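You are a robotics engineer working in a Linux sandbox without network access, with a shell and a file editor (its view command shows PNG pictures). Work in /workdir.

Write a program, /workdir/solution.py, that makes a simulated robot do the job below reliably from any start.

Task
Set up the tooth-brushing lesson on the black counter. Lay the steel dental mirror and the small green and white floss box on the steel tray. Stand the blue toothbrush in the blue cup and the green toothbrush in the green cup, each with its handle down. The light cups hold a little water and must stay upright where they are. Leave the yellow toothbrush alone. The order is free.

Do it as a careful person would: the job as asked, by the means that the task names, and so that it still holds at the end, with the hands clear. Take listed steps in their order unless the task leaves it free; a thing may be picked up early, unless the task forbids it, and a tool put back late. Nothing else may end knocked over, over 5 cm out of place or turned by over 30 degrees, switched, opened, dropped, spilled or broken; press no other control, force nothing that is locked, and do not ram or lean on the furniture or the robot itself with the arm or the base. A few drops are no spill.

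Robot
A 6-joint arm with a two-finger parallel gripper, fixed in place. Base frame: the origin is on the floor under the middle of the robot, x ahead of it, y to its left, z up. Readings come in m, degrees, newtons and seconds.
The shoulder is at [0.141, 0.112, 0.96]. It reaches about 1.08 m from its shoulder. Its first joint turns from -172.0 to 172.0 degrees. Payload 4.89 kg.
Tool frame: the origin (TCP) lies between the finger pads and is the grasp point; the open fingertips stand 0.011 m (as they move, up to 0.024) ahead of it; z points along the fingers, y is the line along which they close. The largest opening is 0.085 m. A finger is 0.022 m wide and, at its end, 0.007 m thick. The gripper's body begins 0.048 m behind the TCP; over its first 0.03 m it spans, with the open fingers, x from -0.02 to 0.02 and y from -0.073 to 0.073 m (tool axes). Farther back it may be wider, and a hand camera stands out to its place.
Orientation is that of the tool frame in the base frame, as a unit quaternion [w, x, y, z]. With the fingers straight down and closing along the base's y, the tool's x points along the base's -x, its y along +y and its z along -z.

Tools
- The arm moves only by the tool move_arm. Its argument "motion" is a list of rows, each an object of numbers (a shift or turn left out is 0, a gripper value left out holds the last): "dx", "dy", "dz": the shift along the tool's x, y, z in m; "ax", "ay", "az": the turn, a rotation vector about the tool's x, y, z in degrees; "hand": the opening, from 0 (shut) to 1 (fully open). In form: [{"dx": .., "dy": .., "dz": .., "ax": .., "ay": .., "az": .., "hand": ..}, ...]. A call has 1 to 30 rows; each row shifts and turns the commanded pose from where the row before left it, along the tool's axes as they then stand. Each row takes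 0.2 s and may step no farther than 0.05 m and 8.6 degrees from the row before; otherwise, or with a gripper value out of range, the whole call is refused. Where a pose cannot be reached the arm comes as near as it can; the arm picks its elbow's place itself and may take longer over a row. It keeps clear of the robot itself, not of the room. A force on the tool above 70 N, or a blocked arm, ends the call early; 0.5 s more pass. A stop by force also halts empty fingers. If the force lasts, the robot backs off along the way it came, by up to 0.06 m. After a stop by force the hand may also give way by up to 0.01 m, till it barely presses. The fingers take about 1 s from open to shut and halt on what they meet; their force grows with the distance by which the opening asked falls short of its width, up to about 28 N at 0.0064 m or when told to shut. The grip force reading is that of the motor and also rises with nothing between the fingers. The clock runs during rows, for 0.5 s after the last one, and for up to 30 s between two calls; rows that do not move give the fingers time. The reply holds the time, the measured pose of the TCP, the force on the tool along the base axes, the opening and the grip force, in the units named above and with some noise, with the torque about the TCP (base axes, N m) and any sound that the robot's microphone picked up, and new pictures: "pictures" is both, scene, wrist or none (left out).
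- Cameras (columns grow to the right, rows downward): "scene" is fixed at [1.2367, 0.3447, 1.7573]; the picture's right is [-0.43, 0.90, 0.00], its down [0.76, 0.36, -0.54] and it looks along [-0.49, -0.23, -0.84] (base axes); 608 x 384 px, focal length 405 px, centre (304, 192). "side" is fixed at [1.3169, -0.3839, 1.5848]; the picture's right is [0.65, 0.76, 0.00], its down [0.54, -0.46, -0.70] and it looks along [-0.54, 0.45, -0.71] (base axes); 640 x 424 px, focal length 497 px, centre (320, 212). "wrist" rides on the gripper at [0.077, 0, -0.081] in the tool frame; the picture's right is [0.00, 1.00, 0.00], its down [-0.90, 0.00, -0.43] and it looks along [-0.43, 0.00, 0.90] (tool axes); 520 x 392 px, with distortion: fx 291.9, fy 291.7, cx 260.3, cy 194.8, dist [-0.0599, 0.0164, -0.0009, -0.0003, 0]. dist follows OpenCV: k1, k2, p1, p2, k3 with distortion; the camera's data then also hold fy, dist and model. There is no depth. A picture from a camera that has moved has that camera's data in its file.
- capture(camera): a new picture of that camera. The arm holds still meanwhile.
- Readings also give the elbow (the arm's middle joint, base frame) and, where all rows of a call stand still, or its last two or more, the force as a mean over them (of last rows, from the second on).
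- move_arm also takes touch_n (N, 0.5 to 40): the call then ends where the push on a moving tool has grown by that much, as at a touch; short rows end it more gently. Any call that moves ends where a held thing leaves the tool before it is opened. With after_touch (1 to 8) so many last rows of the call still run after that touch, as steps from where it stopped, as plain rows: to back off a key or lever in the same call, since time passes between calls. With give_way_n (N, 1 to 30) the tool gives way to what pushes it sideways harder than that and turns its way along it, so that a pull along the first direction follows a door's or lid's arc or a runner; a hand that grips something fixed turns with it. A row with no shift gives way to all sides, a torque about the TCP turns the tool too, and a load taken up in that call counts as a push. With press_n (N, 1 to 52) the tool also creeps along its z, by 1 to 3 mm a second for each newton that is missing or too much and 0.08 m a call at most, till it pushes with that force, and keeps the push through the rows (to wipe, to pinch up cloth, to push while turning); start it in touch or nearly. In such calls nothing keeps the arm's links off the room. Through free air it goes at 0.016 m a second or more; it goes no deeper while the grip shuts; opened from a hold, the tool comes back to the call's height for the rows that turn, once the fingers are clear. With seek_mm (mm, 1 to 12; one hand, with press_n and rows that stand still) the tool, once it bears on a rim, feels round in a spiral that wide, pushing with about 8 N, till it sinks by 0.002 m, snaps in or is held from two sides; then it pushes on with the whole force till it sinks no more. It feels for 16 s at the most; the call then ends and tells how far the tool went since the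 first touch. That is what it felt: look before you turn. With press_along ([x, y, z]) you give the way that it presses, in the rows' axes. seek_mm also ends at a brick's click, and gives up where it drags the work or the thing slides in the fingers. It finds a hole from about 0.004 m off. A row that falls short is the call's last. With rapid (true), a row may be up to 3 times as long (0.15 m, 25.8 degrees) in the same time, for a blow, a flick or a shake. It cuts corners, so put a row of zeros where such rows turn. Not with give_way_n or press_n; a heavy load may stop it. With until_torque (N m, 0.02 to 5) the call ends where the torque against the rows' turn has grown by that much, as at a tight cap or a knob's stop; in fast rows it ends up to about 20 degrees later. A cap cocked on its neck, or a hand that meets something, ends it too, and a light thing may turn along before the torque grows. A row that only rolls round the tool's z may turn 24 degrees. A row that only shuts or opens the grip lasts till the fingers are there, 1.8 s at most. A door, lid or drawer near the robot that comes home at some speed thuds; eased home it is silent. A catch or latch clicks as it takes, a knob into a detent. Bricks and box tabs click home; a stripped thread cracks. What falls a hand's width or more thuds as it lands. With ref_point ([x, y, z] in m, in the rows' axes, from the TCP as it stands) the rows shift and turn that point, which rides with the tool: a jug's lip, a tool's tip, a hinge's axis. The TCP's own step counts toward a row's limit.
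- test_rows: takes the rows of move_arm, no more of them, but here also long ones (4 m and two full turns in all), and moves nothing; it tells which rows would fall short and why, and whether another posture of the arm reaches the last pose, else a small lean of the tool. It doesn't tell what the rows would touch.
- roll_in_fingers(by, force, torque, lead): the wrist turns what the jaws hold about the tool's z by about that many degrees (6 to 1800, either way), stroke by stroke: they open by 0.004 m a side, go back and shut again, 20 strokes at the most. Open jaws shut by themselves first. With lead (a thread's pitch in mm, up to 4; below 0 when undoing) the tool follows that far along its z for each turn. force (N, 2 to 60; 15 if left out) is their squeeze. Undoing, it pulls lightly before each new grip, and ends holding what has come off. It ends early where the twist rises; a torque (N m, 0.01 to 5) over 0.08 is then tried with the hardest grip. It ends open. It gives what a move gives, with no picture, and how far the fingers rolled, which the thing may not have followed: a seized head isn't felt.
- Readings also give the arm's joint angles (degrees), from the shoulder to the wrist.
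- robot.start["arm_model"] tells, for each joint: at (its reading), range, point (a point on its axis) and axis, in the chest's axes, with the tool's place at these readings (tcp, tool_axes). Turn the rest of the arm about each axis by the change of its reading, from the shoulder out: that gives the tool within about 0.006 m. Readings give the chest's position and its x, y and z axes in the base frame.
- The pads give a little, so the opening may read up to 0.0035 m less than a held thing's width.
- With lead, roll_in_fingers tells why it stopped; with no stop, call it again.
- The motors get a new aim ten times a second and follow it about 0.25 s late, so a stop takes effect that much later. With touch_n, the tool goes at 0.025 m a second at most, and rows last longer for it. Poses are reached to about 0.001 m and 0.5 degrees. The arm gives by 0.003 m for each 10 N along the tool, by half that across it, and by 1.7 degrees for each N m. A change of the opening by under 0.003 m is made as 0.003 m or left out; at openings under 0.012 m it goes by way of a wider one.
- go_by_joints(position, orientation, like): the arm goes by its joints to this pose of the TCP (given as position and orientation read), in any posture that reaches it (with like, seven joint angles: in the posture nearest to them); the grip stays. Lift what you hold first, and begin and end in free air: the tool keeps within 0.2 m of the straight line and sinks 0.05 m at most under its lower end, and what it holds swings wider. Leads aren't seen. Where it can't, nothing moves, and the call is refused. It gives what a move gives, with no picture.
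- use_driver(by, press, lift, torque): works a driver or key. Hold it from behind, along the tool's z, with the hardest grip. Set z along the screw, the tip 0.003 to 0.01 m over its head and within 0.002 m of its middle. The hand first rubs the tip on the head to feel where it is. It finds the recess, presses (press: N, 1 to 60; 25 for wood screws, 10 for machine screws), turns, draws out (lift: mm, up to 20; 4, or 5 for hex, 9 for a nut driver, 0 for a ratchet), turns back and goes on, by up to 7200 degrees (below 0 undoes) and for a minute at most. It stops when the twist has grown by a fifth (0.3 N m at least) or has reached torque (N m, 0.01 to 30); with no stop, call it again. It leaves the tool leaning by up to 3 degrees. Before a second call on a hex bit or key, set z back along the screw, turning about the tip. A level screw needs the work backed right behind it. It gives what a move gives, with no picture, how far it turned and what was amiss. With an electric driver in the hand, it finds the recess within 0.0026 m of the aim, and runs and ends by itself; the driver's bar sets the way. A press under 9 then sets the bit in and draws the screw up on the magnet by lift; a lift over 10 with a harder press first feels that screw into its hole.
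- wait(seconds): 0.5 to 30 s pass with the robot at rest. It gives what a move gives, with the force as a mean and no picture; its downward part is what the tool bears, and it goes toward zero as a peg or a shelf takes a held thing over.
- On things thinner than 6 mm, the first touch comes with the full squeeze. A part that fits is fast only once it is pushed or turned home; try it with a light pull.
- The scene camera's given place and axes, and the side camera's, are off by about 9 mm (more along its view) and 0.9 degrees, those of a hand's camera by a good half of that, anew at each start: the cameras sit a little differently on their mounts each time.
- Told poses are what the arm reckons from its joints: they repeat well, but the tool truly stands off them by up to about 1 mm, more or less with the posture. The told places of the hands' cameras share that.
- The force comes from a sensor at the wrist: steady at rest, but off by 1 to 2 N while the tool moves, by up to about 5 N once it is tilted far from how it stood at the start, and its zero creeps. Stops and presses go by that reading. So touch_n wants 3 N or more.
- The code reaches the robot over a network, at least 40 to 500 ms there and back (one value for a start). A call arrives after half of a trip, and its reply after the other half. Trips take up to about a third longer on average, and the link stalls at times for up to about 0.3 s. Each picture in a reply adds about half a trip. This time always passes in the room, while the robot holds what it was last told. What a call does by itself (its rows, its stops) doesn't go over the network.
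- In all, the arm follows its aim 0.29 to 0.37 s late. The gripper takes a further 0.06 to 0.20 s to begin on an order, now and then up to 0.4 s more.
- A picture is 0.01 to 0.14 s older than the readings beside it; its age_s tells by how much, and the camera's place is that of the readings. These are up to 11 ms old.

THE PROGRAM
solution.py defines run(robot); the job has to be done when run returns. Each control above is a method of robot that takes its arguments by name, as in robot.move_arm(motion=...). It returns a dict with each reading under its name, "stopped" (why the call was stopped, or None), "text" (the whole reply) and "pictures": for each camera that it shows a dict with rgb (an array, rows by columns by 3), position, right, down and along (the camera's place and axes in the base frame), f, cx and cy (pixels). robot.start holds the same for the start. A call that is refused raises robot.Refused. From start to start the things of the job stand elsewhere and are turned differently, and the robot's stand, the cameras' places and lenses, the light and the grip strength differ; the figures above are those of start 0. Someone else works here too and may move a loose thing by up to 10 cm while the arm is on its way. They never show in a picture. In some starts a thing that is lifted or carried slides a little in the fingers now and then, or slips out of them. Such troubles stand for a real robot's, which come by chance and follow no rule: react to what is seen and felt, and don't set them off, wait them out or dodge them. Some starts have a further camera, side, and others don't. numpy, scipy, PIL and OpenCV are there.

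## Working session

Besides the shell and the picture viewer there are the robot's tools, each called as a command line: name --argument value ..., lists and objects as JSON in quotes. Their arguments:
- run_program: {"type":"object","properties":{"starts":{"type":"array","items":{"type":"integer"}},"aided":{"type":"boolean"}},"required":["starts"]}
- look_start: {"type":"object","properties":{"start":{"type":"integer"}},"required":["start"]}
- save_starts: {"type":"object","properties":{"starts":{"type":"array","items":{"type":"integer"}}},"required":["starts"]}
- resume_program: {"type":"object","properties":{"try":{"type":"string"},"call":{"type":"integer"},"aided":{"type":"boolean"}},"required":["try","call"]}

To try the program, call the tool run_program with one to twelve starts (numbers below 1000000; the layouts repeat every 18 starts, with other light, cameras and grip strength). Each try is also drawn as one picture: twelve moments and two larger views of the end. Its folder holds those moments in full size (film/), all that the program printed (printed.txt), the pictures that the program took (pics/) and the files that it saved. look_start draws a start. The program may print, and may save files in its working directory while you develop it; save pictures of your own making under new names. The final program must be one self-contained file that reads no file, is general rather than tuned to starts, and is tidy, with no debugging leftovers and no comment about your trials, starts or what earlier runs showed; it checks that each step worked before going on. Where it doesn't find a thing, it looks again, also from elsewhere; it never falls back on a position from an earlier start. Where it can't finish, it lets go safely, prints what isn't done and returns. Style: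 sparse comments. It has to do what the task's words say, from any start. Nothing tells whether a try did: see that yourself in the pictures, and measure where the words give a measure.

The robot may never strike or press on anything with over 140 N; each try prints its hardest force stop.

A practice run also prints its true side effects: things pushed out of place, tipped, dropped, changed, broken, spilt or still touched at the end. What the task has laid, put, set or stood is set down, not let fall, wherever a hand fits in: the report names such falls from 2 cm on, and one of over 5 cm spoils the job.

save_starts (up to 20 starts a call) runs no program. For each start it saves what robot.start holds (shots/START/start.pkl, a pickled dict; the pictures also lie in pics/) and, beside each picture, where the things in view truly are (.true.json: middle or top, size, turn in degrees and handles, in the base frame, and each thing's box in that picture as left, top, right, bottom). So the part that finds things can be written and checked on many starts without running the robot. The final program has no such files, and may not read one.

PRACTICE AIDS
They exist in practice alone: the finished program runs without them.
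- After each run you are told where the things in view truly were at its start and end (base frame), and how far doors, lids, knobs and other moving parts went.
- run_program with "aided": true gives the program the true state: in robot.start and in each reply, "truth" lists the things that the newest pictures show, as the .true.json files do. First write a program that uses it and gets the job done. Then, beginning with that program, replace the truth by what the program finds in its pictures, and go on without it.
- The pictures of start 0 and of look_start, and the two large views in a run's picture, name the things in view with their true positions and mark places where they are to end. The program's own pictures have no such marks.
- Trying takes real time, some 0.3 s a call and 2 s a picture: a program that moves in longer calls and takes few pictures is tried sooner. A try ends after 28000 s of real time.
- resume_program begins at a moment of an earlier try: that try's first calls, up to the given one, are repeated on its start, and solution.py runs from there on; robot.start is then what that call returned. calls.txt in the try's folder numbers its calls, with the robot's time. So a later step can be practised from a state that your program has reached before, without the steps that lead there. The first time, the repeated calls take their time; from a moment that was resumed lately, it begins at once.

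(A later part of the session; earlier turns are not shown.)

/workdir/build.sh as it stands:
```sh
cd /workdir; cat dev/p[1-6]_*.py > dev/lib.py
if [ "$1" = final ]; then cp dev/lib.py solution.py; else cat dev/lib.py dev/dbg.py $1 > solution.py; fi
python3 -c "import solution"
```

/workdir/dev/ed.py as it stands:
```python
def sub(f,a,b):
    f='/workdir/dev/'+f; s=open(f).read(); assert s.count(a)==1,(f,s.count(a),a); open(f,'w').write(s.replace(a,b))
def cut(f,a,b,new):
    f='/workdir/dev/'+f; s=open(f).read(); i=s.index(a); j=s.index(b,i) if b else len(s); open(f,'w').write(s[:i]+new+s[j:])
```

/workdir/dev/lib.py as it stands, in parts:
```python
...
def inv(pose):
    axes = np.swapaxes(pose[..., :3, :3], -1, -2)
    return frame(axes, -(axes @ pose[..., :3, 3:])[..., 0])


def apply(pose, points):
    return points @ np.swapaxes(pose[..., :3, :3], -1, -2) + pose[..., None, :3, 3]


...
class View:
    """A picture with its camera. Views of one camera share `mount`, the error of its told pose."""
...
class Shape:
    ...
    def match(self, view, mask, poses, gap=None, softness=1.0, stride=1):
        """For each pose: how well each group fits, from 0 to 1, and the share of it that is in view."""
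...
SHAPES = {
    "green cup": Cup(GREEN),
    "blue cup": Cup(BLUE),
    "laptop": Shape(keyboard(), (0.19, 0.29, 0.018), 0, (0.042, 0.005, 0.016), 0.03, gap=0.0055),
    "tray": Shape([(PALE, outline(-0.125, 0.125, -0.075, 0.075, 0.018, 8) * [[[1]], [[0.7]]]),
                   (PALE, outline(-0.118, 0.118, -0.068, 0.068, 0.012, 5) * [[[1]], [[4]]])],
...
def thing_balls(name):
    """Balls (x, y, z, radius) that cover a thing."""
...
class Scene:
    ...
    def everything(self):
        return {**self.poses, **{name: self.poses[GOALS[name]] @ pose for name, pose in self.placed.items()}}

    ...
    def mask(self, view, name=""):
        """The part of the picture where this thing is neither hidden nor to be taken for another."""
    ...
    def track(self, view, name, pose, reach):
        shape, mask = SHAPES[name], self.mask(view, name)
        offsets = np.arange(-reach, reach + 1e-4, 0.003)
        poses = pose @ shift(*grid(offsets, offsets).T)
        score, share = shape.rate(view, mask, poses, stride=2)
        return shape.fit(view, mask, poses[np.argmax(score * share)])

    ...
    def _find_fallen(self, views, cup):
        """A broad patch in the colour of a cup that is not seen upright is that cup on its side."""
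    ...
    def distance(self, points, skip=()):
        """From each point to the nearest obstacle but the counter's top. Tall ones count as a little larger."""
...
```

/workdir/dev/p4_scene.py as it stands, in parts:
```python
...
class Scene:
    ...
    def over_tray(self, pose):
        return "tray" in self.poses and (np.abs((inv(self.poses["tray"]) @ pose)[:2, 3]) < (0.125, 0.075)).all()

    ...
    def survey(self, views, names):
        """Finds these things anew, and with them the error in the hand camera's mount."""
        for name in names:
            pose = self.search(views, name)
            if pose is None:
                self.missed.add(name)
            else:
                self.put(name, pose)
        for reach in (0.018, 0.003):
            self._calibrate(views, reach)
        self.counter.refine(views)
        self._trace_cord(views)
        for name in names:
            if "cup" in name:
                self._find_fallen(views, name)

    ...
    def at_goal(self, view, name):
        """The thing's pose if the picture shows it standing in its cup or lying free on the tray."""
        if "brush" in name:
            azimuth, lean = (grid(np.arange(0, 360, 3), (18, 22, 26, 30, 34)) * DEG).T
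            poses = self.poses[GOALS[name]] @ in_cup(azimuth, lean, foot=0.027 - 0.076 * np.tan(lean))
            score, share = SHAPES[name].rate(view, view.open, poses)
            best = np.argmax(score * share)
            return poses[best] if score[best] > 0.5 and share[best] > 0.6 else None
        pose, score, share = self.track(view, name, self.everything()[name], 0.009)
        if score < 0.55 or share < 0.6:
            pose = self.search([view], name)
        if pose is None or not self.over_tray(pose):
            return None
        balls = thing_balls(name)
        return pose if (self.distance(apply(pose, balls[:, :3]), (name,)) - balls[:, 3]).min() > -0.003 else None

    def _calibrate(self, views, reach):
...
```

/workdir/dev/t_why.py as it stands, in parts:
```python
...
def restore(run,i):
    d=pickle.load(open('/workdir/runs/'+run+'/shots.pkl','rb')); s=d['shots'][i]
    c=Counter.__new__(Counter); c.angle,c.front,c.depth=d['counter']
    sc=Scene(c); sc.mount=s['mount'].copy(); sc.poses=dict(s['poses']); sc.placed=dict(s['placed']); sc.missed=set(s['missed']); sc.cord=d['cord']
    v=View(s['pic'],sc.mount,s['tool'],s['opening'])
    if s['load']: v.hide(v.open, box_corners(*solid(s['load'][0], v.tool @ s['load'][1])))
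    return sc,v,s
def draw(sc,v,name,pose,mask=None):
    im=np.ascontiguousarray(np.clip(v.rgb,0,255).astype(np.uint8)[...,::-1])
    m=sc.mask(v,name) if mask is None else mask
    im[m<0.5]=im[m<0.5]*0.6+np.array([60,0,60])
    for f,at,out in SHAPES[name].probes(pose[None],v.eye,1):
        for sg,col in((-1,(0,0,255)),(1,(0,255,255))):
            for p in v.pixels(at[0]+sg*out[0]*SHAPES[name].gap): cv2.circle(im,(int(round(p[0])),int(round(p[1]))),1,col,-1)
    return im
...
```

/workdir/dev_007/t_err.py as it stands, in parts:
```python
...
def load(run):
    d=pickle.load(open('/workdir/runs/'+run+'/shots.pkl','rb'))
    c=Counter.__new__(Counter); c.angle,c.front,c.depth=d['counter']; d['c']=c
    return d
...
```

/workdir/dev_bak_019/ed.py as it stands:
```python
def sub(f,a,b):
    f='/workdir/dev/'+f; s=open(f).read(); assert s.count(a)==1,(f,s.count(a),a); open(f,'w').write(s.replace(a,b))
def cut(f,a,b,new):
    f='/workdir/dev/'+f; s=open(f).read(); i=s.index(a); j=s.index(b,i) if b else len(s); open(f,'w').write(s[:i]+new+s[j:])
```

run_program --starts '[1001,1002,1003,1004,1005,1006,1007,1008,1009,1010,1011,1012]' --aided false

```text
start 1001: the program ran to its end; ended at 189 s after 104 calls; force stops 0; side effects: none; picture: runs/021_start1001/film.png
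truly, at the start (base frame, m): dental mirror middle [0.648, 0.14, 0.784], turned -169.0 degrees; steel instrument tray middle [0.842, -0.093, 0.789], turned 139.0 degrees; floss box middle [0.636, 0.005, 0.789], turned -50.0 degrees; toothbrush middle [0.852, 0.388, 0.787], turned -132.0 degrees; rinse cup middle [0.96, 0.111, 0.82], turned -36.0 degrees; toothbrush middle [0.766, -0.333, 0.787], turned 134.0 degrees; rinse cup middle [1.01, -0.327, 0.82], turned 79.0 degrees
truly, at the end (base frame, m): dental mirror middle [0.856, -0.067, 0.788], turned 138.0 degrees; steel instrument tray middle [0.842, -0.093, 0.789], turned 139.0 degrees; floss box middle [0.824, -0.11, 0.793], turned -42.0 degrees; toothbrush middle [0.978, 0.129, 0.866], turned 49.0 degrees; rinse cup middle [0.96, 0.111, 0.82], turned -36.0 degrees; toothbrush middle [1.016, -0.353, 0.866], turned -79.0 degrees; rinse cup middle [1.01, -0.328, 0.82], turned 79.0 degrees; socket switch middle [1.046, 0.31, 0.85], turned to -0.0 degrees (shut 0.0, open 14.0); scanner plug middle [1.034, 0.35, 0.847], turned -90.0 degrees; socket switch middle [1.046, 0.39, 0.85], turned to -0.0 degrees (shut 0.0, open 14.0); toothbrush middle [0.75, 0.408, 0.787], turned -90.0 degrees
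truly, parts that move: socket switch turns from 0 (shut) to 14 (open) degrees: -0 at the start, -0 to -0 on the way, -0 at the end; laptop lid turns from 0 (shut) to 125 (open) degrees: 108.1 at the start, 108.1 to 108.1 on the way, 108.1 at the end; socket switch turns from 0 (shut) to 14 (open) degrees: -0 at the start, -0 to -0 on the way, -0 at the end; socket switch turns from 0 (shut) to 14 (open) degrees: -0 at the start, -0 to -0 on the way, -0 at the end; first upper drawer slides from 0 (shut) to 300 (open) mm: 0 at the start, 0 to 0 on the way, 0 at the end

start 1002: the program ran to its end; ended at 199 s after 107 calls; force stops 0; side effects: none; picture: runs/021_start1002/film.png
truly, at the start (base frame, m): dental mirror middle [0.683, -0.294, 0.784], turned -12.0 degrees; steel instrument tray middle [0.777, -0.143, 0.789], turned -172.0 degrees; floss box middle [0.62, 0.046, 0.789], turned 171.0 degrees; toothbrush middle [0.841, 0.016, 0.787], turned -175.0 degrees; rinse cup middle [0.815, 0.282, 0.82], turned 86.0 degrees; toothbrush middle [0.908, -0.437, 0.787], turned -167.0 degrees; rinse cup middle [0.924, -0.303, 0.82], turned 121.0 degrees
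truly, at the end (base frame, m): dental mirror middle [0.779, -0.171, 0.788], turned 9.0 degrees; steel instrument tray middle [0.777, -0.143, 0.789], turned -172.0 degrees; floss box middle [0.776, -0.117, 0.793], turned -172.0 degrees; toothbrush middle [0.834, 0.3, 0.866], turned 41.0 degrees; rinse cup middle [0.815, 0.282, 0.82], turned 87.0 degrees; toothbrush middle [0.941, -0.323, 0.866], turned -48.0 degrees; rinse cup middle [0.925, -0.304, 0.82], turned 122.0 degrees; toothbrush middle [0.759, 0.31, 0.791], turned -84.0 degrees; scanner plug middle [1.034, 0.3, 0.847], turned -90.0 degrees; socket switch middle [1.046, 0.26, 0.85], turned to -0.0 degrees (shut 0.0, open 14.0); socket switch middle [1.046, 0.34, 0.85], turned to -0.0 degrees (shut 0.0, open 14.0)
truly, parts that move: socket switch turns from 0 (shut) to 14 (open) degrees: -0 at the start, -0 to -0 on the way, -0 at the end; socket switch turns from 0 (shut) to 14 (open) degrees: -0 at the start, -0 to -0 on the way, -0 at the end; laptop lid turns from 0 (shut) to 125 (open) degrees: 108.1 at the start, 108.1 to 108.1 on the way, 108.1 at the end; socket switch turns from 0 (shut) to 14 (open) degrees: -0 at the start, -0 to -0 on the way, -0 at the end

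start 1003: the program ran to its end; ended at 197 s after 103 calls; force stops 0; side effects: none; picture: runs/021_start1003/film.png
truly, at the start (base frame, m): dental mirror middle [0.655, 0.041, 0.784], turned 97.0 degrees; steel instrument tray middle [0.88, 0.092, 0.789], turned 0.0 degrees; floss box middle [0.865, -0.068, 0.789], turned -172.0 degrees; toothbrush middle [0.852, 0.461, 0.787], turned -54.0 degrees; rinse cup middle [0.682, 0.279, 0.82], turned -134.0 degrees; toothbrush middle [0.802, -0.328, 0.787], turned -85.0 degrees; rinse cup middle [0.675, -0.119, 0.82], turned 111.0 degrees
truly, at the end (base frame, m): dental mirror middle [0.877, 0.064, 0.788], turned 180.0 degrees; steel instrument tray middle [0.88, 0.092, 0.789], turned 0.0 degrees; floss box middle [0.88, 0.115, 0.793], turned 0.0 degrees; toothbrush middle [0.67, 0.304, 0.866], turned 118.0 degrees; rinse cup middle [0.682, 0.282, 0.82], turned -134.0 degrees; toothbrush middle [0.678, -0.093, 0.866], turned 88.0 degrees; rinse cup middle [0.675, -0.119, 0.82], turned 112.0 degrees; toothbrush middle [0.75, 0.527, 0.787], turned -90.0 degrees; scanner plug middle [1.034, 0.3, 0.847], turned -90.0 degrees; socket switch middle [1.046, 0.26, 0.85], turned to -0.0 degrees (shut 0.0, open 14.0); socket switch middle [1.046, 0.34, 0.85], turned to -0.0 degrees (shut 0.0, open 14.0)
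truly, parts that move: socket switch turns from 0 (shut) to 14 (open) degrees: -0 at the start, -0 to -0 on the way, -0 at the end; laptop lid turns from 0 (shut) to 125 (open) degrees: 108.1 at the start, 108.1 to 108.1 on the way, 108.1 at the end; socket switch turns from 0 (shut) to 14 (open) degrees: -0 at the start, -0 to -0 on the way, -0 at the end; socket switch turns from 0 (shut) to 14 (open) degrees: -0 at the start, -0 to -0 on the way, -0 at the end

start 1004: the program ran to its end; ended at 186 s after 105 calls; force stops 0; side effects: none; picture: runs/021_start1004/film.png
truly, at the start (base frame, m): dental mirror middle [0.573, 0.0, 0.784], turned 133.0 degrees; steel instrument tray middle [0.839, -0.128, 0.789], turned 12.0 degrees; floss box middle [0.608, -0.179, 0.789], turned 81.0 degrees; toothbrush middle [0.854, 0.038, 0.787], turned 7.0 degrees; rinse cup middle [0.799, 0.271, 0.82], turned -119.0 degrees; toothbrush middle [0.677, -0.326, 0.787], turned 135.0 degrees; rinse cup middle [0.9, -0.396, 0.82], turned -120.0 degrees; toothbrush middle [0.7, 0.352, 0.788], turned -90.0 degrees
truly, at the end (base frame, m): dental mirror middle [0.84, -0.157, 0.788], turned -168.0 degrees; steel instrument tray middle [0.839, -0.128, 0.789], turned 12.0 degrees; floss box middle [0.833, -0.106, 0.793], turned 12.0 degrees; toothbrush middle [0.818, 0.289, 0.866], turned 44.0 degrees; rinse cup middle [0.8, 0.271, 0.82], turned -119.0 degrees; toothbrush middle [0.914, -0.419, 0.866], turned -61.0 degrees; rinse cup middle [0.901, -0.397, 0.82], turned -120.0 degrees; socket switch middle [0.996, 0.31, 0.85], turned to -0.0 degrees (shut 0.0, open 14.0); scanner plug middle [0.984, 0.35, 0.847], turned -90.0 degrees; socket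 switch middle [0.996, 0.39, 0.85], turned to -0.0 degrees (shut 0.0, open 14.0); toothbrush middle [0.7, 0.352, 0.788], turned -90.0 degrees
truly, parts that move: socket switch turns from 0 (shut) to 14 (open) degrees: -0 at the start, -0 to -0 on the way, -0 at the end; socket switch turns from 0 (shut) to 14 (open) degrees: -0 at the start, -0 to -0 on the way, -0 at the end; socket switch turns from 0 (shut) to 14 (open) degrees: -0 at the start, -0 to -0 on the way, -0 at the end; laptop lid turns from 0 (shut) to 125 (open) degrees: 108.1 at the start, 108.1 to 108.1 on the way, 108.1 at the end; first upper drawer slides from 0 (shut) to 300 (open) mm: 0 at the start, 0 to 0 on the way, 0 at the end; first medium drawer slides from 0 (shut) to 300 (open) mm: 0 at the start, 0 to 0 on the way, 0 at the end

start 1005: the program ran to its end; ended at 210 s after 105 calls; force stops 0; side effects: none; picture: runs/021_start1005/film.png
truly, at the start (base frame, m): dental mirror middle [0.644, 0.027, 0.784], turned -177.0 degrees; steel instrument tray middle [0.909, -0.115, 0.789], turned 172.0 degrees; floss box middle [0.667, -0.17, 0.789], turned 78.0 degrees; toothbrush middle [0.657, 0.076, 0.787], turned 177.0 degrees; rinse cup middle [0.867, 0.366, 0.82], turned -165.0 degrees; toothbrush middle [0.648, -0.318, 0.787], turned 13.0 degrees; rinse cup middle [0.936, -0.286, 0.82], turned 24.0 degrees
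truly, at the end (base frame, m): dental mirror middle [0.901, -0.141, 0.788], turned 172.0 degrees; steel instrument tray middle [0.909, -0.115, 0.789], turned 172.0 degrees; floss box middle [0.913, -0.09, 0.793], turned 172.0 degrees; toothbrush middle [0.881, 0.389, 0.866], turned 61.0 degrees; rinse cup middle [0.868, 0.367, 0.82], turned -166.0 degrees; toothbrush middle [0.956, -0.302, 0.866], turned -37.0 degrees; rinse cup middle [0.936, -0.286, 0.82], turned 24.0 degrees; toothbrush middle [0.75, 0.361, 0.787], turned -90.0 degrees; scanner plug middle [1.034, 0.3, 0.847], turned -90.0 degrees; socket switch middle [1.046, 0.34, 0.85], turned to -0.0 degrees (shut 0.0, open 14.0); socket switch middle [1.046, 0.26, 0.85], turned to -0.0 degrees (shut 0.0, open 14.0)
truly, parts that move: socket switch turns from 0 (shut) to 14 (open) degrees: -0 at the start, -0 to -0 on the way, -0 at the end; laptop lid turns from 0 (shut) to 125 (open) degrees: 108.1 at the start, 108.1 to 108.1 on the way, 108.1 at the end; socket switch turns from 0 (shut) to 14 (open) degrees: -0 at the start, -0 to -0 on the way, -0 at the end; socket switch turns from 0 (shut) to 14 (open) degrees: -0 at the start, -0 to -0 on the way, -0 at the end; first upper drawer slides from 0 (shut) to 300 (open) mm: 0 at the start, 0 to 0 on the way, 0 at the end; first medium drawer slides from 0 (shut) to 300 (open) mm: 0 at the start, 0 to 0 on the way, 0 at the end

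start 1006: the program ran to its end; ended at 201 s after 102 calls; force stops 0; side effects: none; picture: runs/021_start1006/film.png
truly, at the start (base frame, m): dental mirror middle [0.613, 0.112, 0.784], turned -86.0 degrees; steel instrument tray middle [0.869, -0.086, 0.789], turned -125.0 degrees; floss box middle [0.683, 0.008, 0.789], turned 62.0 degrees; toothbrush middle [0.694, 0.181, 0.787], turned 83.0 degrees; rinse cup middle [0.888, 0.152, 0.82], turned 67.0 degrees; toothbrush middle [0.835, -0.318, 0.787], turned 42.0 degrees; rinse cup middle [0.645, -0.158, 0.82], turned 45.0 degrees
truly, at the end (base frame, m): dental mirror middle [0.849, -0.065, 0.788], turned 56.0 degrees; steel instrument tray middle [0.869, -0.086, 0.789], turned -125.0 degrees; floss box middle [0.891, -0.101, 0.793], turned 55.0 degrees; toothbrush middle [0.911, 0.138, 0.866], turned -28.0 degrees; rinse cup middle [0.889, 0.152, 0.82], turned 67.0 degrees; toothbrush middle [0.645, -0.132, 0.866], turned 93.0 degrees; rinse cup middle [0.645, -0.158, 0.82], turned 45.0 degrees; socket switch middle [0.996, 0.31, 0.85], turned to -0.0 degrees (shut 0.0, open 14.0); scanner plug middle [0.984, 0.35, 0.847], turned -90.0 degrees; socket switch middle [0.996, 0.39, 0.85], turned to -0.0 degrees (shut 0.0, open 14.0); toothbrush middle [0.7, 0.425, 0.787], turned -90.0 degrees
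truly, parts that move: socket switch turns from 0 (shut) to 14 (open) degrees: -0 at the start, -0 to -0 on the way, -0 at the end; laptop lid turns from 0 (shut) to 125 (open) degrees: 108.1 at the start, 108.1 to 108.1 on the way, 108.1 at the end; socket switch turns from 0 (shut) to 14 (open) degrees: -0 at the start, -0 to -0 on the way, -0 at the end; socket switch turns from 0 (shut) to 14 (open) degrees: -0 at the start, -0 to -0 on the way, -0 at the end; first upper drawer slides from 0 (shut) to 300 (open) mm: 0 at the start, 0 to 0 on the way, 0 at the end

start 1007: the program ran to its end; ended at 201 s after 103 calls; force stops 0; side effects: none; picture: runs/021_start1007/film.png
truly, at the start (base frame, m): dental mirror middle [0.63, -0.153, 0.784], turned 77.0 degrees; steel instrument tray middle [0.916, -0.063, 0.789], turned 94.0 degrees; floss box middle [0.707, -0.141, 0.789], turned 128.0 degrees; toothbrush middle [0.928, 0.193, 0.787], turned 24.0 degrees; rinse cup middle [0.735, 0.046, 0.82], turned -6.0 degrees; toothbrush middle [0.739, -0.378, 0.787], turned 20.0 degrees; rinse cup middle [0.94, -0.402, 0.82], turned 174.0 degrees
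truly, at the end (base frame, m): dental mirror middle [0.889, -0.061, 0.788], turned 93.0 degrees; steel instrument tray middle [0.916, -0.063, 0.789], turned 94.0 degrees; floss box middle [0.941, -0.063, 0.793], turned 94.0 degrees; toothbrush middle [0.73, 0.071, 0.866], turned 102.0 degrees; rinse cup middle [0.735, 0.046, 0.82], turned -6.0 degrees; toothbrush middle [0.954, -0.423, 0.866], turned -58.0 degrees; rinse cup middle [0.94, -0.402, 0.82], turned 174.0 degrees; toothbrush middle [0.748, 0.307, 0.788], turned -88.0 degrees
truly, parts that move: socket switch turns from 0 (shut) to 14 (open) degrees: -0 at the start, -0 to -0 on the way, -0 at the end; socket switch turns from 0 (shut) to 14 (open) degrees: -0 at the start, -0 to -0 on the way, -0 at the end; socket switch turns from 0 (shut) to 14 (open) degrees: -0 at the start, -0 to -0 on the way, -0 at the end; laptop lid turns from 0 (shut) to 125 (open) degrees: 108.1 at the start, 108.1 to 108.1 on the way, 108.1 at the end

start 1008: the program ran to its end; ended at 358 s after 187 calls; force stops 0; side effects: none; picture: runs/021_start1008/film.png
truly, at the start (base frame, m): dental mirror middle [0.695, 0.067, 0.784], turned -100.0 degrees; steel instrument tray middle [0.93, 0.158, 0.789], turned 0.0 degrees; floss box middle [0.67, -0.068, 0.789], turned -92.0 degrees; toothbrush middle [0.911, 0.482, 0.787], turned -43.0 degrees; rinse cup middle [0.987, 0.193, 0.82], turned -175.0 degrees; toothbrush middle [0.744, -0.326, 0.787], turned 33.0 degrees; rinse cup middle [0.932, -0.02, 0.82], turned 37.0 degrees
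truly, at the end (base frame, m): dental mirror middle [0.893, 0.131, 0.788], turned 180.0 degrees; steel instrument tray middle [0.93, 0.158, 0.789], turned 0.0 degrees; floss box middle [0.894, 0.184, 0.793], turned 45.0 degrees; toothbrush middle [0.911, 0.482, 0.787], turned -43.0 degrees; rinse cup middle [0.987, 0.193, 0.82], turned -175.0 degrees; toothbrush middle [0.956, -0.031, 0.866], turned -21.0 degrees; rinse cup middle [0.933, -0.02, 0.82], turned 37.0 degrees
truly, parts that move: socket switch turns from 0 (shut) to 14 (open) degrees: -0 at the start, -0 to -0 on the way, -0 at the end; laptop lid turns from 0 (shut) to 125 (open) degrees: 108.1 at the start, 108.1 to 108.1 on the way, 108.1 at the end; socket switch turns from 0 (shut) to 14 (open) degrees: -0 at the start, -0 to -0 on the way, -0 at the end; socket switch turns from 0 (shut) to 14 (open) degrees: -0 at the start, -0 to -0 on the way, -0 at the end
the blue cup lies on its side and is left as it is
the mirror is not seen at the tray
Not done: the mirror is not on the tray.
Not done: the blue brush is not in the blue cup.

start 1009: the program ran to its end; ended at 195 s after 108 calls; force stops 0; side effects: none; picture: runs/021_start1009/film.png
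truly, at the start (base frame, m): dental mirror middle [0.736, 0.063, 0.784], turned 178.0 degrees; steel instrument tray middle [0.852, 0.18, 0.789], turned 177.0 degrees; floss box middle [0.597, 0.026, 0.789], turned 179.0 degrees; toothbrush middle [0.608, 0.53, 0.787], turned 132.0 degrees; rinse cup middle [0.598, 0.339, 0.82], turned -87.0 degrees; toothbrush middle [0.609, -0.196, 0.787], turned 78.0 degrees; rinse cup middle [0.749, -0.218, 0.82], turned 128.0 degrees
truly, at the end (base frame, m): dental mirror middle [0.847, 0.15, 0.788], turned 177.0 degrees; steel instrument tray middle [0.852, 0.18, 0.789], turned 177.0 degrees; floss box middle [0.852, 0.203, 0.793], turned 177.0 degrees; toothbrush middle [0.579, 0.356, 0.866], turned 140.0 degrees; rinse cup middle [0.598, 0.339, 0.82], turned -87.0 degrees; toothbrush middle [0.775, -0.214, 0.866], turned 8.0 degrees; rinse cup middle [0.749, -0.218, 0.82], turned 128.0 degrees; toothbrush middle [0.7, 0.624, 0.787], turned -90.0 degrees; scanner plug middle [0.984, 0.4, 0.847], turned -90.0 degrees; socket switch middle [0.996, 0.36, 0.85], turned to -0.0 degrees (shut 0.0, open 14.0); socket switch middle [0.996, 0.44, 0.85], turned to -0.0 degrees (shut 0.0, open 14.0)
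truly, parts that move: socket switch turns from 0 (shut) to 14 (open) degrees: -0 at the start, -0 to -0 on the way, -0 at the end; socket switch turns from 0 (shut) to 14 (open) degrees: -0 at the start, -0 to -0 on the way, -0 at the end; socket switch turns from 0 (shut) to 14 (open) degrees: -0 at the start, -0 to -0 on the way, -0 at the end; laptop lid turns from 0 (shut) to 125 (open) degrees: 108.1 at the start, 108.1 to 108.1 on the way, 108.1 at the end

start 1010: the program ran to its end; ended at 221 s after 107 calls; force stops 0; side effects: none; picture: runs/021_start1010/film.png
truly, at the start (base frame, m): dental mirror middle [0.6, -0.356, 0.784], turned -45.0 degrees; steel instrument tray middle [0.716, -0.528, 0.789], turned -45.0 degrees; floss box middle [0.484, -0.399, 0.789], turned 116.0 degrees; toothbrush middle [0.899, -0.084, 0.787], turned 37.0 degrees; rinse cup middle [1.08, -0.319, 0.82], turned 92.0 degrees; toothbrush middle [0.571, -0.721, 0.787], turned -67.0 degrees; rinse cup middle [0.327, -0.731, 0.82], turned -11.0 degrees
truly, at the end (base frame, m): dental mirror middle [0.695, -0.546, 0.788], turned -45.0 degrees; steel instrument tray middle [0.717, -0.529, 0.789], turned -45.0 degrees; floss box middle [0.734, -0.51, 0.793], turned 135.0 degrees; toothbrush middle [1.106, -0.308, 0.866], turned 21.0 degrees; rinse cup middle [1.082, -0.317, 0.82], turned 92.0 degrees; toothbrush middle [0.354, -0.727, 0.866], turned 10.0 degrees; rinse cup middle [0.329, -0.731, 0.82], turned -11.0 degrees; socket switch middle [0.959, -0.52, 0.85], turned to -0.0 degrees (shut 0.0, open 14.0); scanner plug middle [0.979, -0.483, 0.847], turned -135.0 degrees; socket switch middle [1.015, -0.464, 0.85], turned to -0.0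 degrees (shut 0.0, open 14.0)
truly, parts that move: socket switch turns from 0 (shut) to 14 (open) degrees: -0 at the start, -0 to -0 on the way, -0 at the end; laptop lid turns from 0 (shut) to 125 (open) degrees: 108.1 at the start, 108.1 to 108.1 on the way, 108.1 at the end; socket switch turns from 0 (shut) to 14 (open) degrees: -0 at the start, -0 to -0 on the way, -0 at the end; socket switch turns from 0 (shut) to 14 (open) degrees: -0 at the start, -0 to -0 on the way, -0 at the end; first upper drawer slides from 0 (shut) to 300 (open) mm: 0 at the start, 0 to 0 on the way, 0 at the end; trolley side cupboard door turns from 0 (shut) to 100 (open) degrees: 0 at the start, 0 to 0 on the way, 0 at the end

start 1011: the program ran to its end; ended at 196 s after 105 calls; force stops 0; side effects: none; picture: runs/021_start1011/film.png
truly, at the start (base frame, m): dental mirror middle [0.82, 0.045, 0.784], turned 95.0 degrees; steel instrument tray middle [0.944, -0.027, 0.789], turned -94.0 degrees; floss box middle [0.601, -0.157, 0.789], turned -71.0 degrees; toothbrush middle [0.641, 0.402, 0.787], turned 47.0 degrees; rinse cup middle [0.694, 0.133, 0.82], turned -164.0 degrees; toothbrush middle [0.862, -0.273, 0.787], turned 157.0 degrees; rinse cup middle [0.768, -0.135, 0.82], turned 18.0 degrees
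truly, at the end (base frame, m): dental mirror middle [0.917, -0.029, 0.788], turned 86.0 degrees; steel instrument tray middle [0.944, -0.027, 0.789], turned -94.0 degrees; floss box middle [0.972, -0.027, 0.793], turned 86.0 degrees; toothbrush middle [0.682, 0.156, 0.866], turned 117.0 degrees; rinse cup middle [0.694, 0.134, 0.82], turned -164.0 degrees; toothbrush middle [0.763, -0.11, 0.866], turned 104.0 degrees; rinse cup middle [0.768, -0.135, 0.82], turned 19.0 degrees; toothbrush middle [0.75, 0.431, 0.787], turned -90.0 degrees; socket switch middle [1.046, 0.31, 0.85], turned to -0.0 degrees (shut 0.0, open 14.0); scanner plug middle [1.034, 0.35, 0.847], turned -90.0 degrees
truly, parts that move: socket switch turns from 0 (shut) to 14 (open) degrees: -0 at the start, -0 to -0 on the way, -0 at the end; laptop lid turns from 0 (shut) to 125 (open) degrees: 108.1 at the start, 108.1 to 108.1 on the way, 108.1 at the end; socket switch turns from 0 (shut) to 14 (open) degrees: -0 at the start, -0 to -0 on the way, -0 at the end; socket switch turns from 0 (shut) to 14 (open) degrees: -0 at the start, -0 to -0 on the way, -0 at the end; first upper drawer slides from 0 (shut) to 300 (open) mm: 0 at the start, 0 to 0 on the way, 0 at the end; first medium drawer slides from 0 (shut) to 300 (open) mm: 0 at the start, 0 to 0 on the way, 0 at the end; trolley side cupboard door turns from 0 (shut) to 100 (open) degrees: 0 at the start, 0 to 0 on the way, 0 at the end

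start 1012: the program ran to its end; ended at 234 s after 133 calls; force stops 0; side effects: none; picture: runs/021_start1012/film.png
truly, at the start (base frame, m): dental mirror middle [0.625, 0.155, 0.784], turned 175.0 degrees; steel instrument tray middle [0.873, -0.063, 0.789], turned 79.0 degrees; floss box middle [0.591, -0.236, 0.789], turned 165.0 degrees; toothbrush middle [0.838, 0.275, 0.787], turned 8.0 degrees; rinse cup middle [0.577, 0.057, 0.82], turned -73.0 degrees; toothbrush middle [0.788, -0.445, 0.787], turned -82.0 degrees; rinse cup middle [0.896, -0.312, 0.82], turned 134.0 degrees
truly, at the end (base frame, m): dental mirror middle [0.846, -0.055, 0.788], turned 79.0 degrees; steel instrument tray middle [0.873, -0.063, 0.789], turned 79.0 degrees; floss box middle [0.893, -0.103, 0.793], turned 79.0 degrees; toothbrush middle [0.576, 0.082, 0.866], turned 92.0 degrees; rinse cup middle [0.577, 0.057, 0.82], turned -73.0 degrees; toothbrush middle [0.911, -0.333, 0.866], turned -60.0 degrees; rinse cup middle [0.896, -0.312, 0.82], turned 134.0 degrees; toothbrush middle [0.697, 0.367, 0.787], turned -89.0 degrees
truly, parts that move: socket switch turns from 0 (shut) to 14 (open) degrees: -0 at the start, -0 to -0 on the way, -0 at the end; socket switch turns from 0 (shut) to 14 (open) degrees: -0 at the start, -0 to -0 on the way, -0 at the end; socket switch turns from 0 (shut) to 14 (open) degrees: -0 at the start, -0 to -0 on the way, -0 at the end; laptop lid turns from 0 (shut) to 125 (open) degrees: 108.1 at the start, 108.1 to 108.1 on the way, 108.1 at the end
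```

View /workdir/runs/021_start1008/film.png

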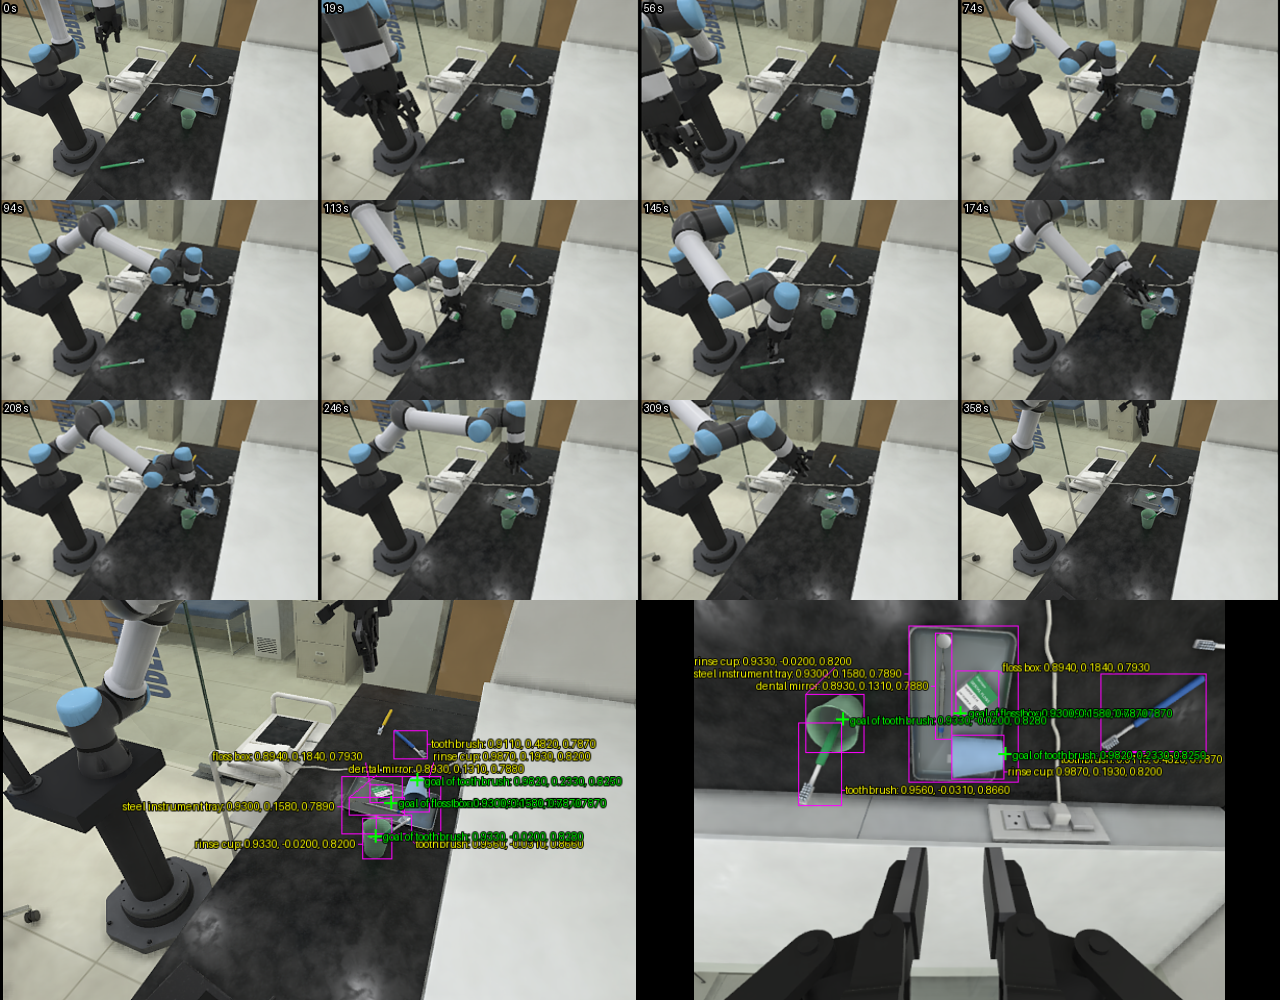

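```bash
cd /workdir; ls runs/021_start1008 runs/021_start1008/pics | head -30; ls runs/021_start1008/pics | wc -l; sed -n 1,8p runs/021_start1008/calls.txt | cut -c1-200
```

```text
runs/021_start1008:
calls.txt
film
film.png
pics
printed.txt
solution.py

runs/021_start1008/pics:
000_scene.json
000_scene.png
000_side.json
000_side.png
000_wrist.json
000_wrist.png
002_wrist.json
002_wrist.png
005_wrist.json
005_wrist.png
007_wrist.json
007_wrist.png
010_wrist.json
010_wrist.png
013_wrist.json
013_wrist.png
015_wrist.json
015_wrist.png
018_wrist.json
018_wrist.png
020_wrist.json
144
1 3.8 s move_arm
2 4.0 s capture
3 6.6 s move_arm
4 6.8 s capture
5 9.7 s move_arm
6 9.9 s capture
7 12.7 s move_arm
8 12.9 s capture
```

```bash
cd /workdir; cp solution.py /workdir/dev/final_v1.py; sh build.sh
```

```text
(no output)
```

run_program --starts '[1008]' --aided true

```text
start 1008: the program ran to its end; ended at 173 s after 93 calls; force stops 0; side effects: none; picture: runs/022_start1008/film.png
truly, at the start (base frame, m): dental mirror middle [0.695, 0.067, 0.784], turned -100.0 degrees; steel instrument tray middle [0.93, 0.158, 0.789], turned 0.0 degrees; floss box middle [0.67, -0.068, 0.789], turned -92.0 degrees; toothbrush middle [0.911, 0.482, 0.787], turned -43.0 degrees; rinse cup middle [0.987, 0.193, 0.82], turned -175.0 degrees; toothbrush middle [0.744, -0.326, 0.787], turned 33.0 degrees; rinse cup middle [0.932, -0.02, 0.82], turned 37.0 degrees
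truly, at the end (base frame, m): dental mirror middle [0.893, 0.131, 0.788], turned -180.0 degrees; steel instrument tray middle [0.93, 0.158, 0.789], turned 0.0 degrees; floss box middle [0.893, 0.184, 0.793], turned -135.0 degrees; toothbrush middle [0.911, 0.482, 0.787], turned -43.0 degrees; rinse cup middle [0.987, 0.193, 0.82], turned -175.0 degrees; toothbrush middle [0.956, -0.03, 0.866], turned -22.0 degrees; rinse cup middle [0.932, -0.02, 0.82], turned 36.0 degrees; socket switch middle [1.096, 0.31, 0.85], turned to -0.0 degrees (shut 0.0, open 14.0); scanner plug middle [1.084, 0.35, 0.847], turned -90.0 degrees
truly, parts that move: socket switch turns from 0 (shut) to 14 (open) degrees: -0 at the start, -0 to -0 on the way, -0 at the end; laptop lid turns from 0 (shut) to 125 (open) degrees: 108.1 at the start, 108.1 to 108.1 on the way, 108.1 at the end; socket switch turns from 0 (shut) to 14 (open) degrees: -0 at the start, -0 to -0 on the way, -0 at the end; socket switch turns from 0 (shut) to 14 (open) degrees: -0 at the start, -0 to -0 on the way, -0 at the end
the blue cup lies on its side and is left as it is
Not done: the blue brush is not in the blue cup.
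```

```bash
cd /workdir/dev; cat ../runs/021_start1008/pics/002_wrist.json | head -c 600; echo; cat > t_rep.py <<'E'
from t_why import *
import json,glob
from PIL import Image
def pic(f):
    p=json.load(open(f[:-3]+'json')); p['rgb']=np.array(Image.open(f).convert('RGB')); return p
def views(run,mount,opening):
    st=pickle.load(open('/workdir/runs/022_start1008/shots.pkl','rb'))['shots'][0]
    T=inv(View(st['pic'],np.zeros(6)).told)@st['tool']
    for f in sorted(glob.glob('/workdir/runs/'+run+'/pics/*_wrist.png')):
        p=pic(f); yield int(f.split('/')[-1][:3]),View(p,mount,View(p,np.zeros(6)).told@T,opening)
n=len(pickle.load(open('/workdir/runs/022_start1008/shots.pkl','rb'))['shots'])
sc,_,s=restore('022_start1008',n-1)
V=list(views('021_start1008',sc.mount,0.085))
keep=dict(sc.placed); sc.placed={}; sc._find_fallen([v for i,v in V[9:17]],'blue cup'); sc.placed=keep; print(sc.fallen)
ims=[]
for i,v in views('021_start1008',sc.mount,0.03):
    if 80<i<135:
        p,score,share=sc.track(v,'mirror',sc.everything()['mirror'],0.009); b=thing_balls('mirror')
        print(i,'z %.2f'%v.tool[2,3],round(score,2),round(share,2),SHAPES['mirror'].match(v,sc.mask(v,'mirror'),p[None])[0].round(2),'gap %.3f'%(sc.distance(apply(p,b[:,:3]),('mirror',))-b[:,3]).min(),'tray',np.round(sc.track(v,'tray',sc.poses['tray'],0.003)[1:],2))
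        if len(ims)<6: ims.append(draw(sc,v,'mirror',p))
cv2.imwrite('/workdir/v/a.png',cv2.resize(np.vstack([np.hstack(ims[:3]),np.hstack(ims[3:])]),None,fx=.9,fy=.9))
E
OMP_NUM_THREADS=1 python3 t_rep.py
```

```text
{"position": [0.7496, 0.4845, 1.2506], "right": [0.9644, -0.0368, 0.2616], "down": [-0.1071, -0.9596, 0.2602], "along": [0.2415, -0.279, -0.9295], "f": 291.9, "cx": 260.3, "cy": 194.8, "fy": 291.7, "dist": [-0.0599, 0.0164, -0.0009, -0.0003, 0], "model": "radial", "age_s": 0.03}
{'blue cup': array([0.987 , 0.1885, 0.815 ])}
81 z 0.88 0.83 0.63 [[0.99 0.93 0.61 0.84]] gap -0.006 tray [0.9  0.45]
89 z 1.00 0.87 0.86 [[0.99 0.99 0.77 0.77]] gap -0.006 tray [0.96 0.82]
93 z 0.88 0.5 0.0 [[0.5 0.5 0.5 0.5]] gap -0.004 tray [0.5 0. ]
98 z 0.81 0.5 0.0 [[0.5 0.5 0.5 0.5]] gap -0.004 tray [0.5 0. ]
103 z 0.95 0.5 0.0 [[0.5 0.5 0.5 0.5]] gap -0.004 tray [0.79 0.22]
106 z 1.01 0.5 0.0 [[0.5 0.5 0.5 0.5]] gap -0.004 tray [0.5 0. ]
108 z 0.90 0.5 0.0 [[0.5 0.5 0.5 0.5]] gap -0.004 tray [0.5 0. ]
113 z 1.00 0.75 0.48 [[0.99 0.99 0.57 0.56]] gap -0.004 tray [0.93 0.45]
115 z 1.00 0.78 1.0 [[0.99 0.99 0.55 0.66]] gap -0.004 tray [0.94 0.81]
118 z 1.02 0.9 1.0 [[0.98 0.98 0.88 0.78]] gap -0.006 tray [0.7 1. ]
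120 z 1.19 0.73 1.0 [[0.98 0.98 0.48 0.59]] gap -0.007 tray [0.94 1.  ]
122 z 1.00 0.84 1.0 [[0.99 1.   0.67 0.74]] gap -0.008 tray [0.92 0.8 ]
125 z 1.00 0.84 0.65 [[0.99 0.99 0.65 0.78]] gap -0.004 tray [0.98 0.45]
127 z 0.88 0.7 0.9 [[0.98 1.   0.46 0.53]] gap -0.002 tray [0.79 0.51]
133 z 0.81 0.64 0.83 [[0.92 0.99 0.45 0.39]] gap 0.002 tray [0.61 0.21]
```

View /workdir/v/a.png

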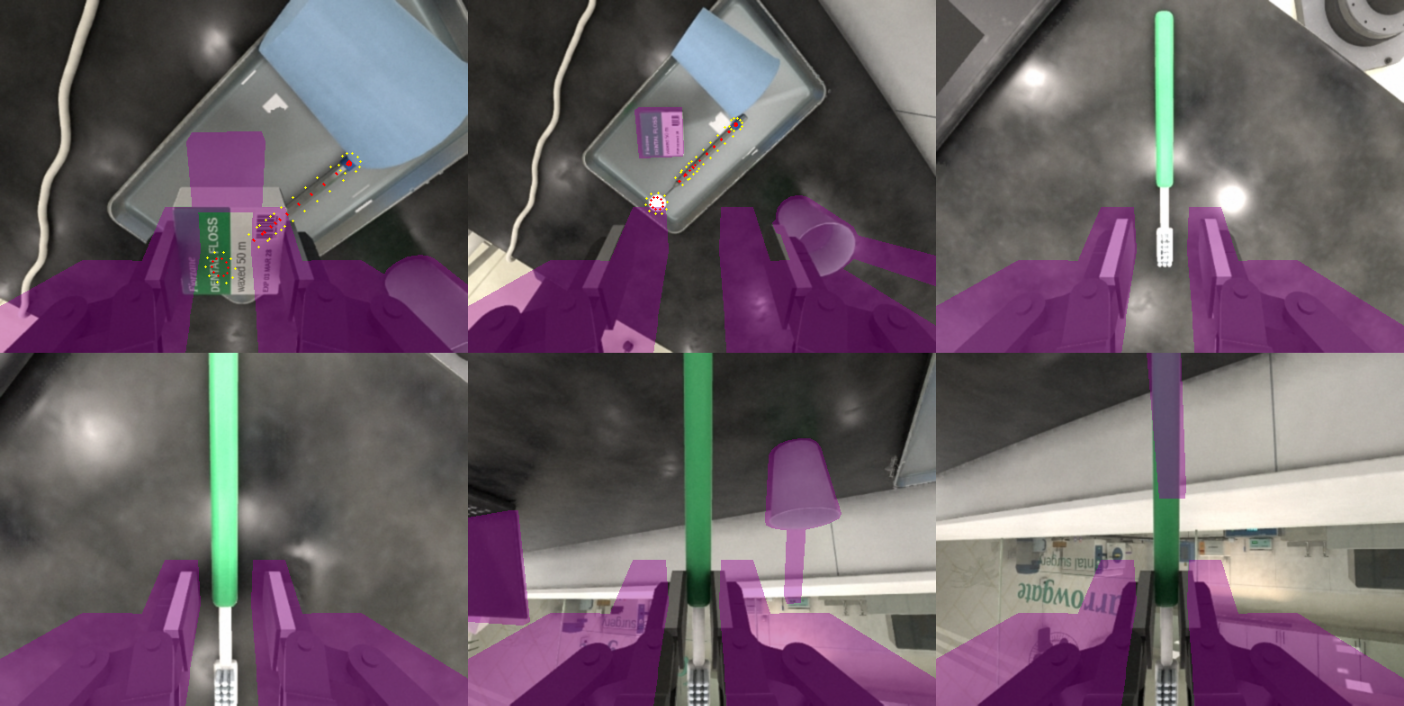

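```bash
cd /workdir/dev; python3 - <<'E'
from ed import *
sub('p4_scene.py','''        if pose is None or not self.over_tray(pose):
            return None
        balls = thing_balls(name)
        return pose if (self.distance(apply(pose, balls[:, :3]), (name,)) - balls[:, 3]).min() > -0.003 else None
''','''        if pose is None:
            return None
        balls = thing_balls(name)
        points = apply(pose, balls[:, :3])
        inside = (np.abs(apply(inv(self.poses["tray"]), points)[:, :2]) < (0.119, 0.069)).all()
        free = (self.distance(points, (name, "tray")) - balls[:, 3]).min() > -0.003
        return pose if inside and free else None
''')
E
cd ..; sh build.sh final; cd dev; python3 - <<'E'
exec(open('t_rep.py').read().split('ims=[]')[0])
print([(i,sc.at_goal(v,'mirror') is not None,sc.at_goal(v,'floss box') is not None) for i,v in views('021_start1008',sc.mount,0.03) if i in (115,118,120,122)])
for run,i,name in (('019_start29',11,'mirror'),('019_start29',12,'mirror'),('019_start21',22,'floss box'),('019_start21',29,'floss box'),('019_start21',29,'mirror')):
    sc,v,s=restore(run,i); print(run,i,name,sc.at_goal(v,name) is not None)
E
cat > ends.py <<'E'
import sys,glob,cv2,numpy as np
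rows=[]
for r in sorted(glob.glob('/workdir/runs/'+sys.argv[1]+'_*')):
    f=sorted(glob.glob(r+'/pics/*_wrist.png'))
    im=np.hstack([cv2.resize(cv2.imread(x)[:290,60:460],(220,160),interpolation=cv2.INTER_AREA) for x in f[-3:]])
    cv2.putText(im,r.split('start')[-1],(3,14),0,.5,(0,0,255),2); rows.append(cv2.copyMakeBorder(im,2,2,4,4,0,value=(255,255,255)))
rows+=[0*rows[0]]*(len(rows)%2)
cv2.imwrite('/workdir/v/a.png',np.vstack([np.hstack(rows[i:i+2]) for i in range(0,len(rows),2)]))
E
python3 ends.py 021
```

```text
{'blue cup': array([0.987 , 0.1885, 0.815 ])}
[(115, True, True), (118, True, True), (120, True, True), (122, True, True)]
019_start29 11 mirror False
019_start29 12 mirror False
019_start21 22 floss box False
019_start21 29 floss box True
019_start21 29 mirror True
```

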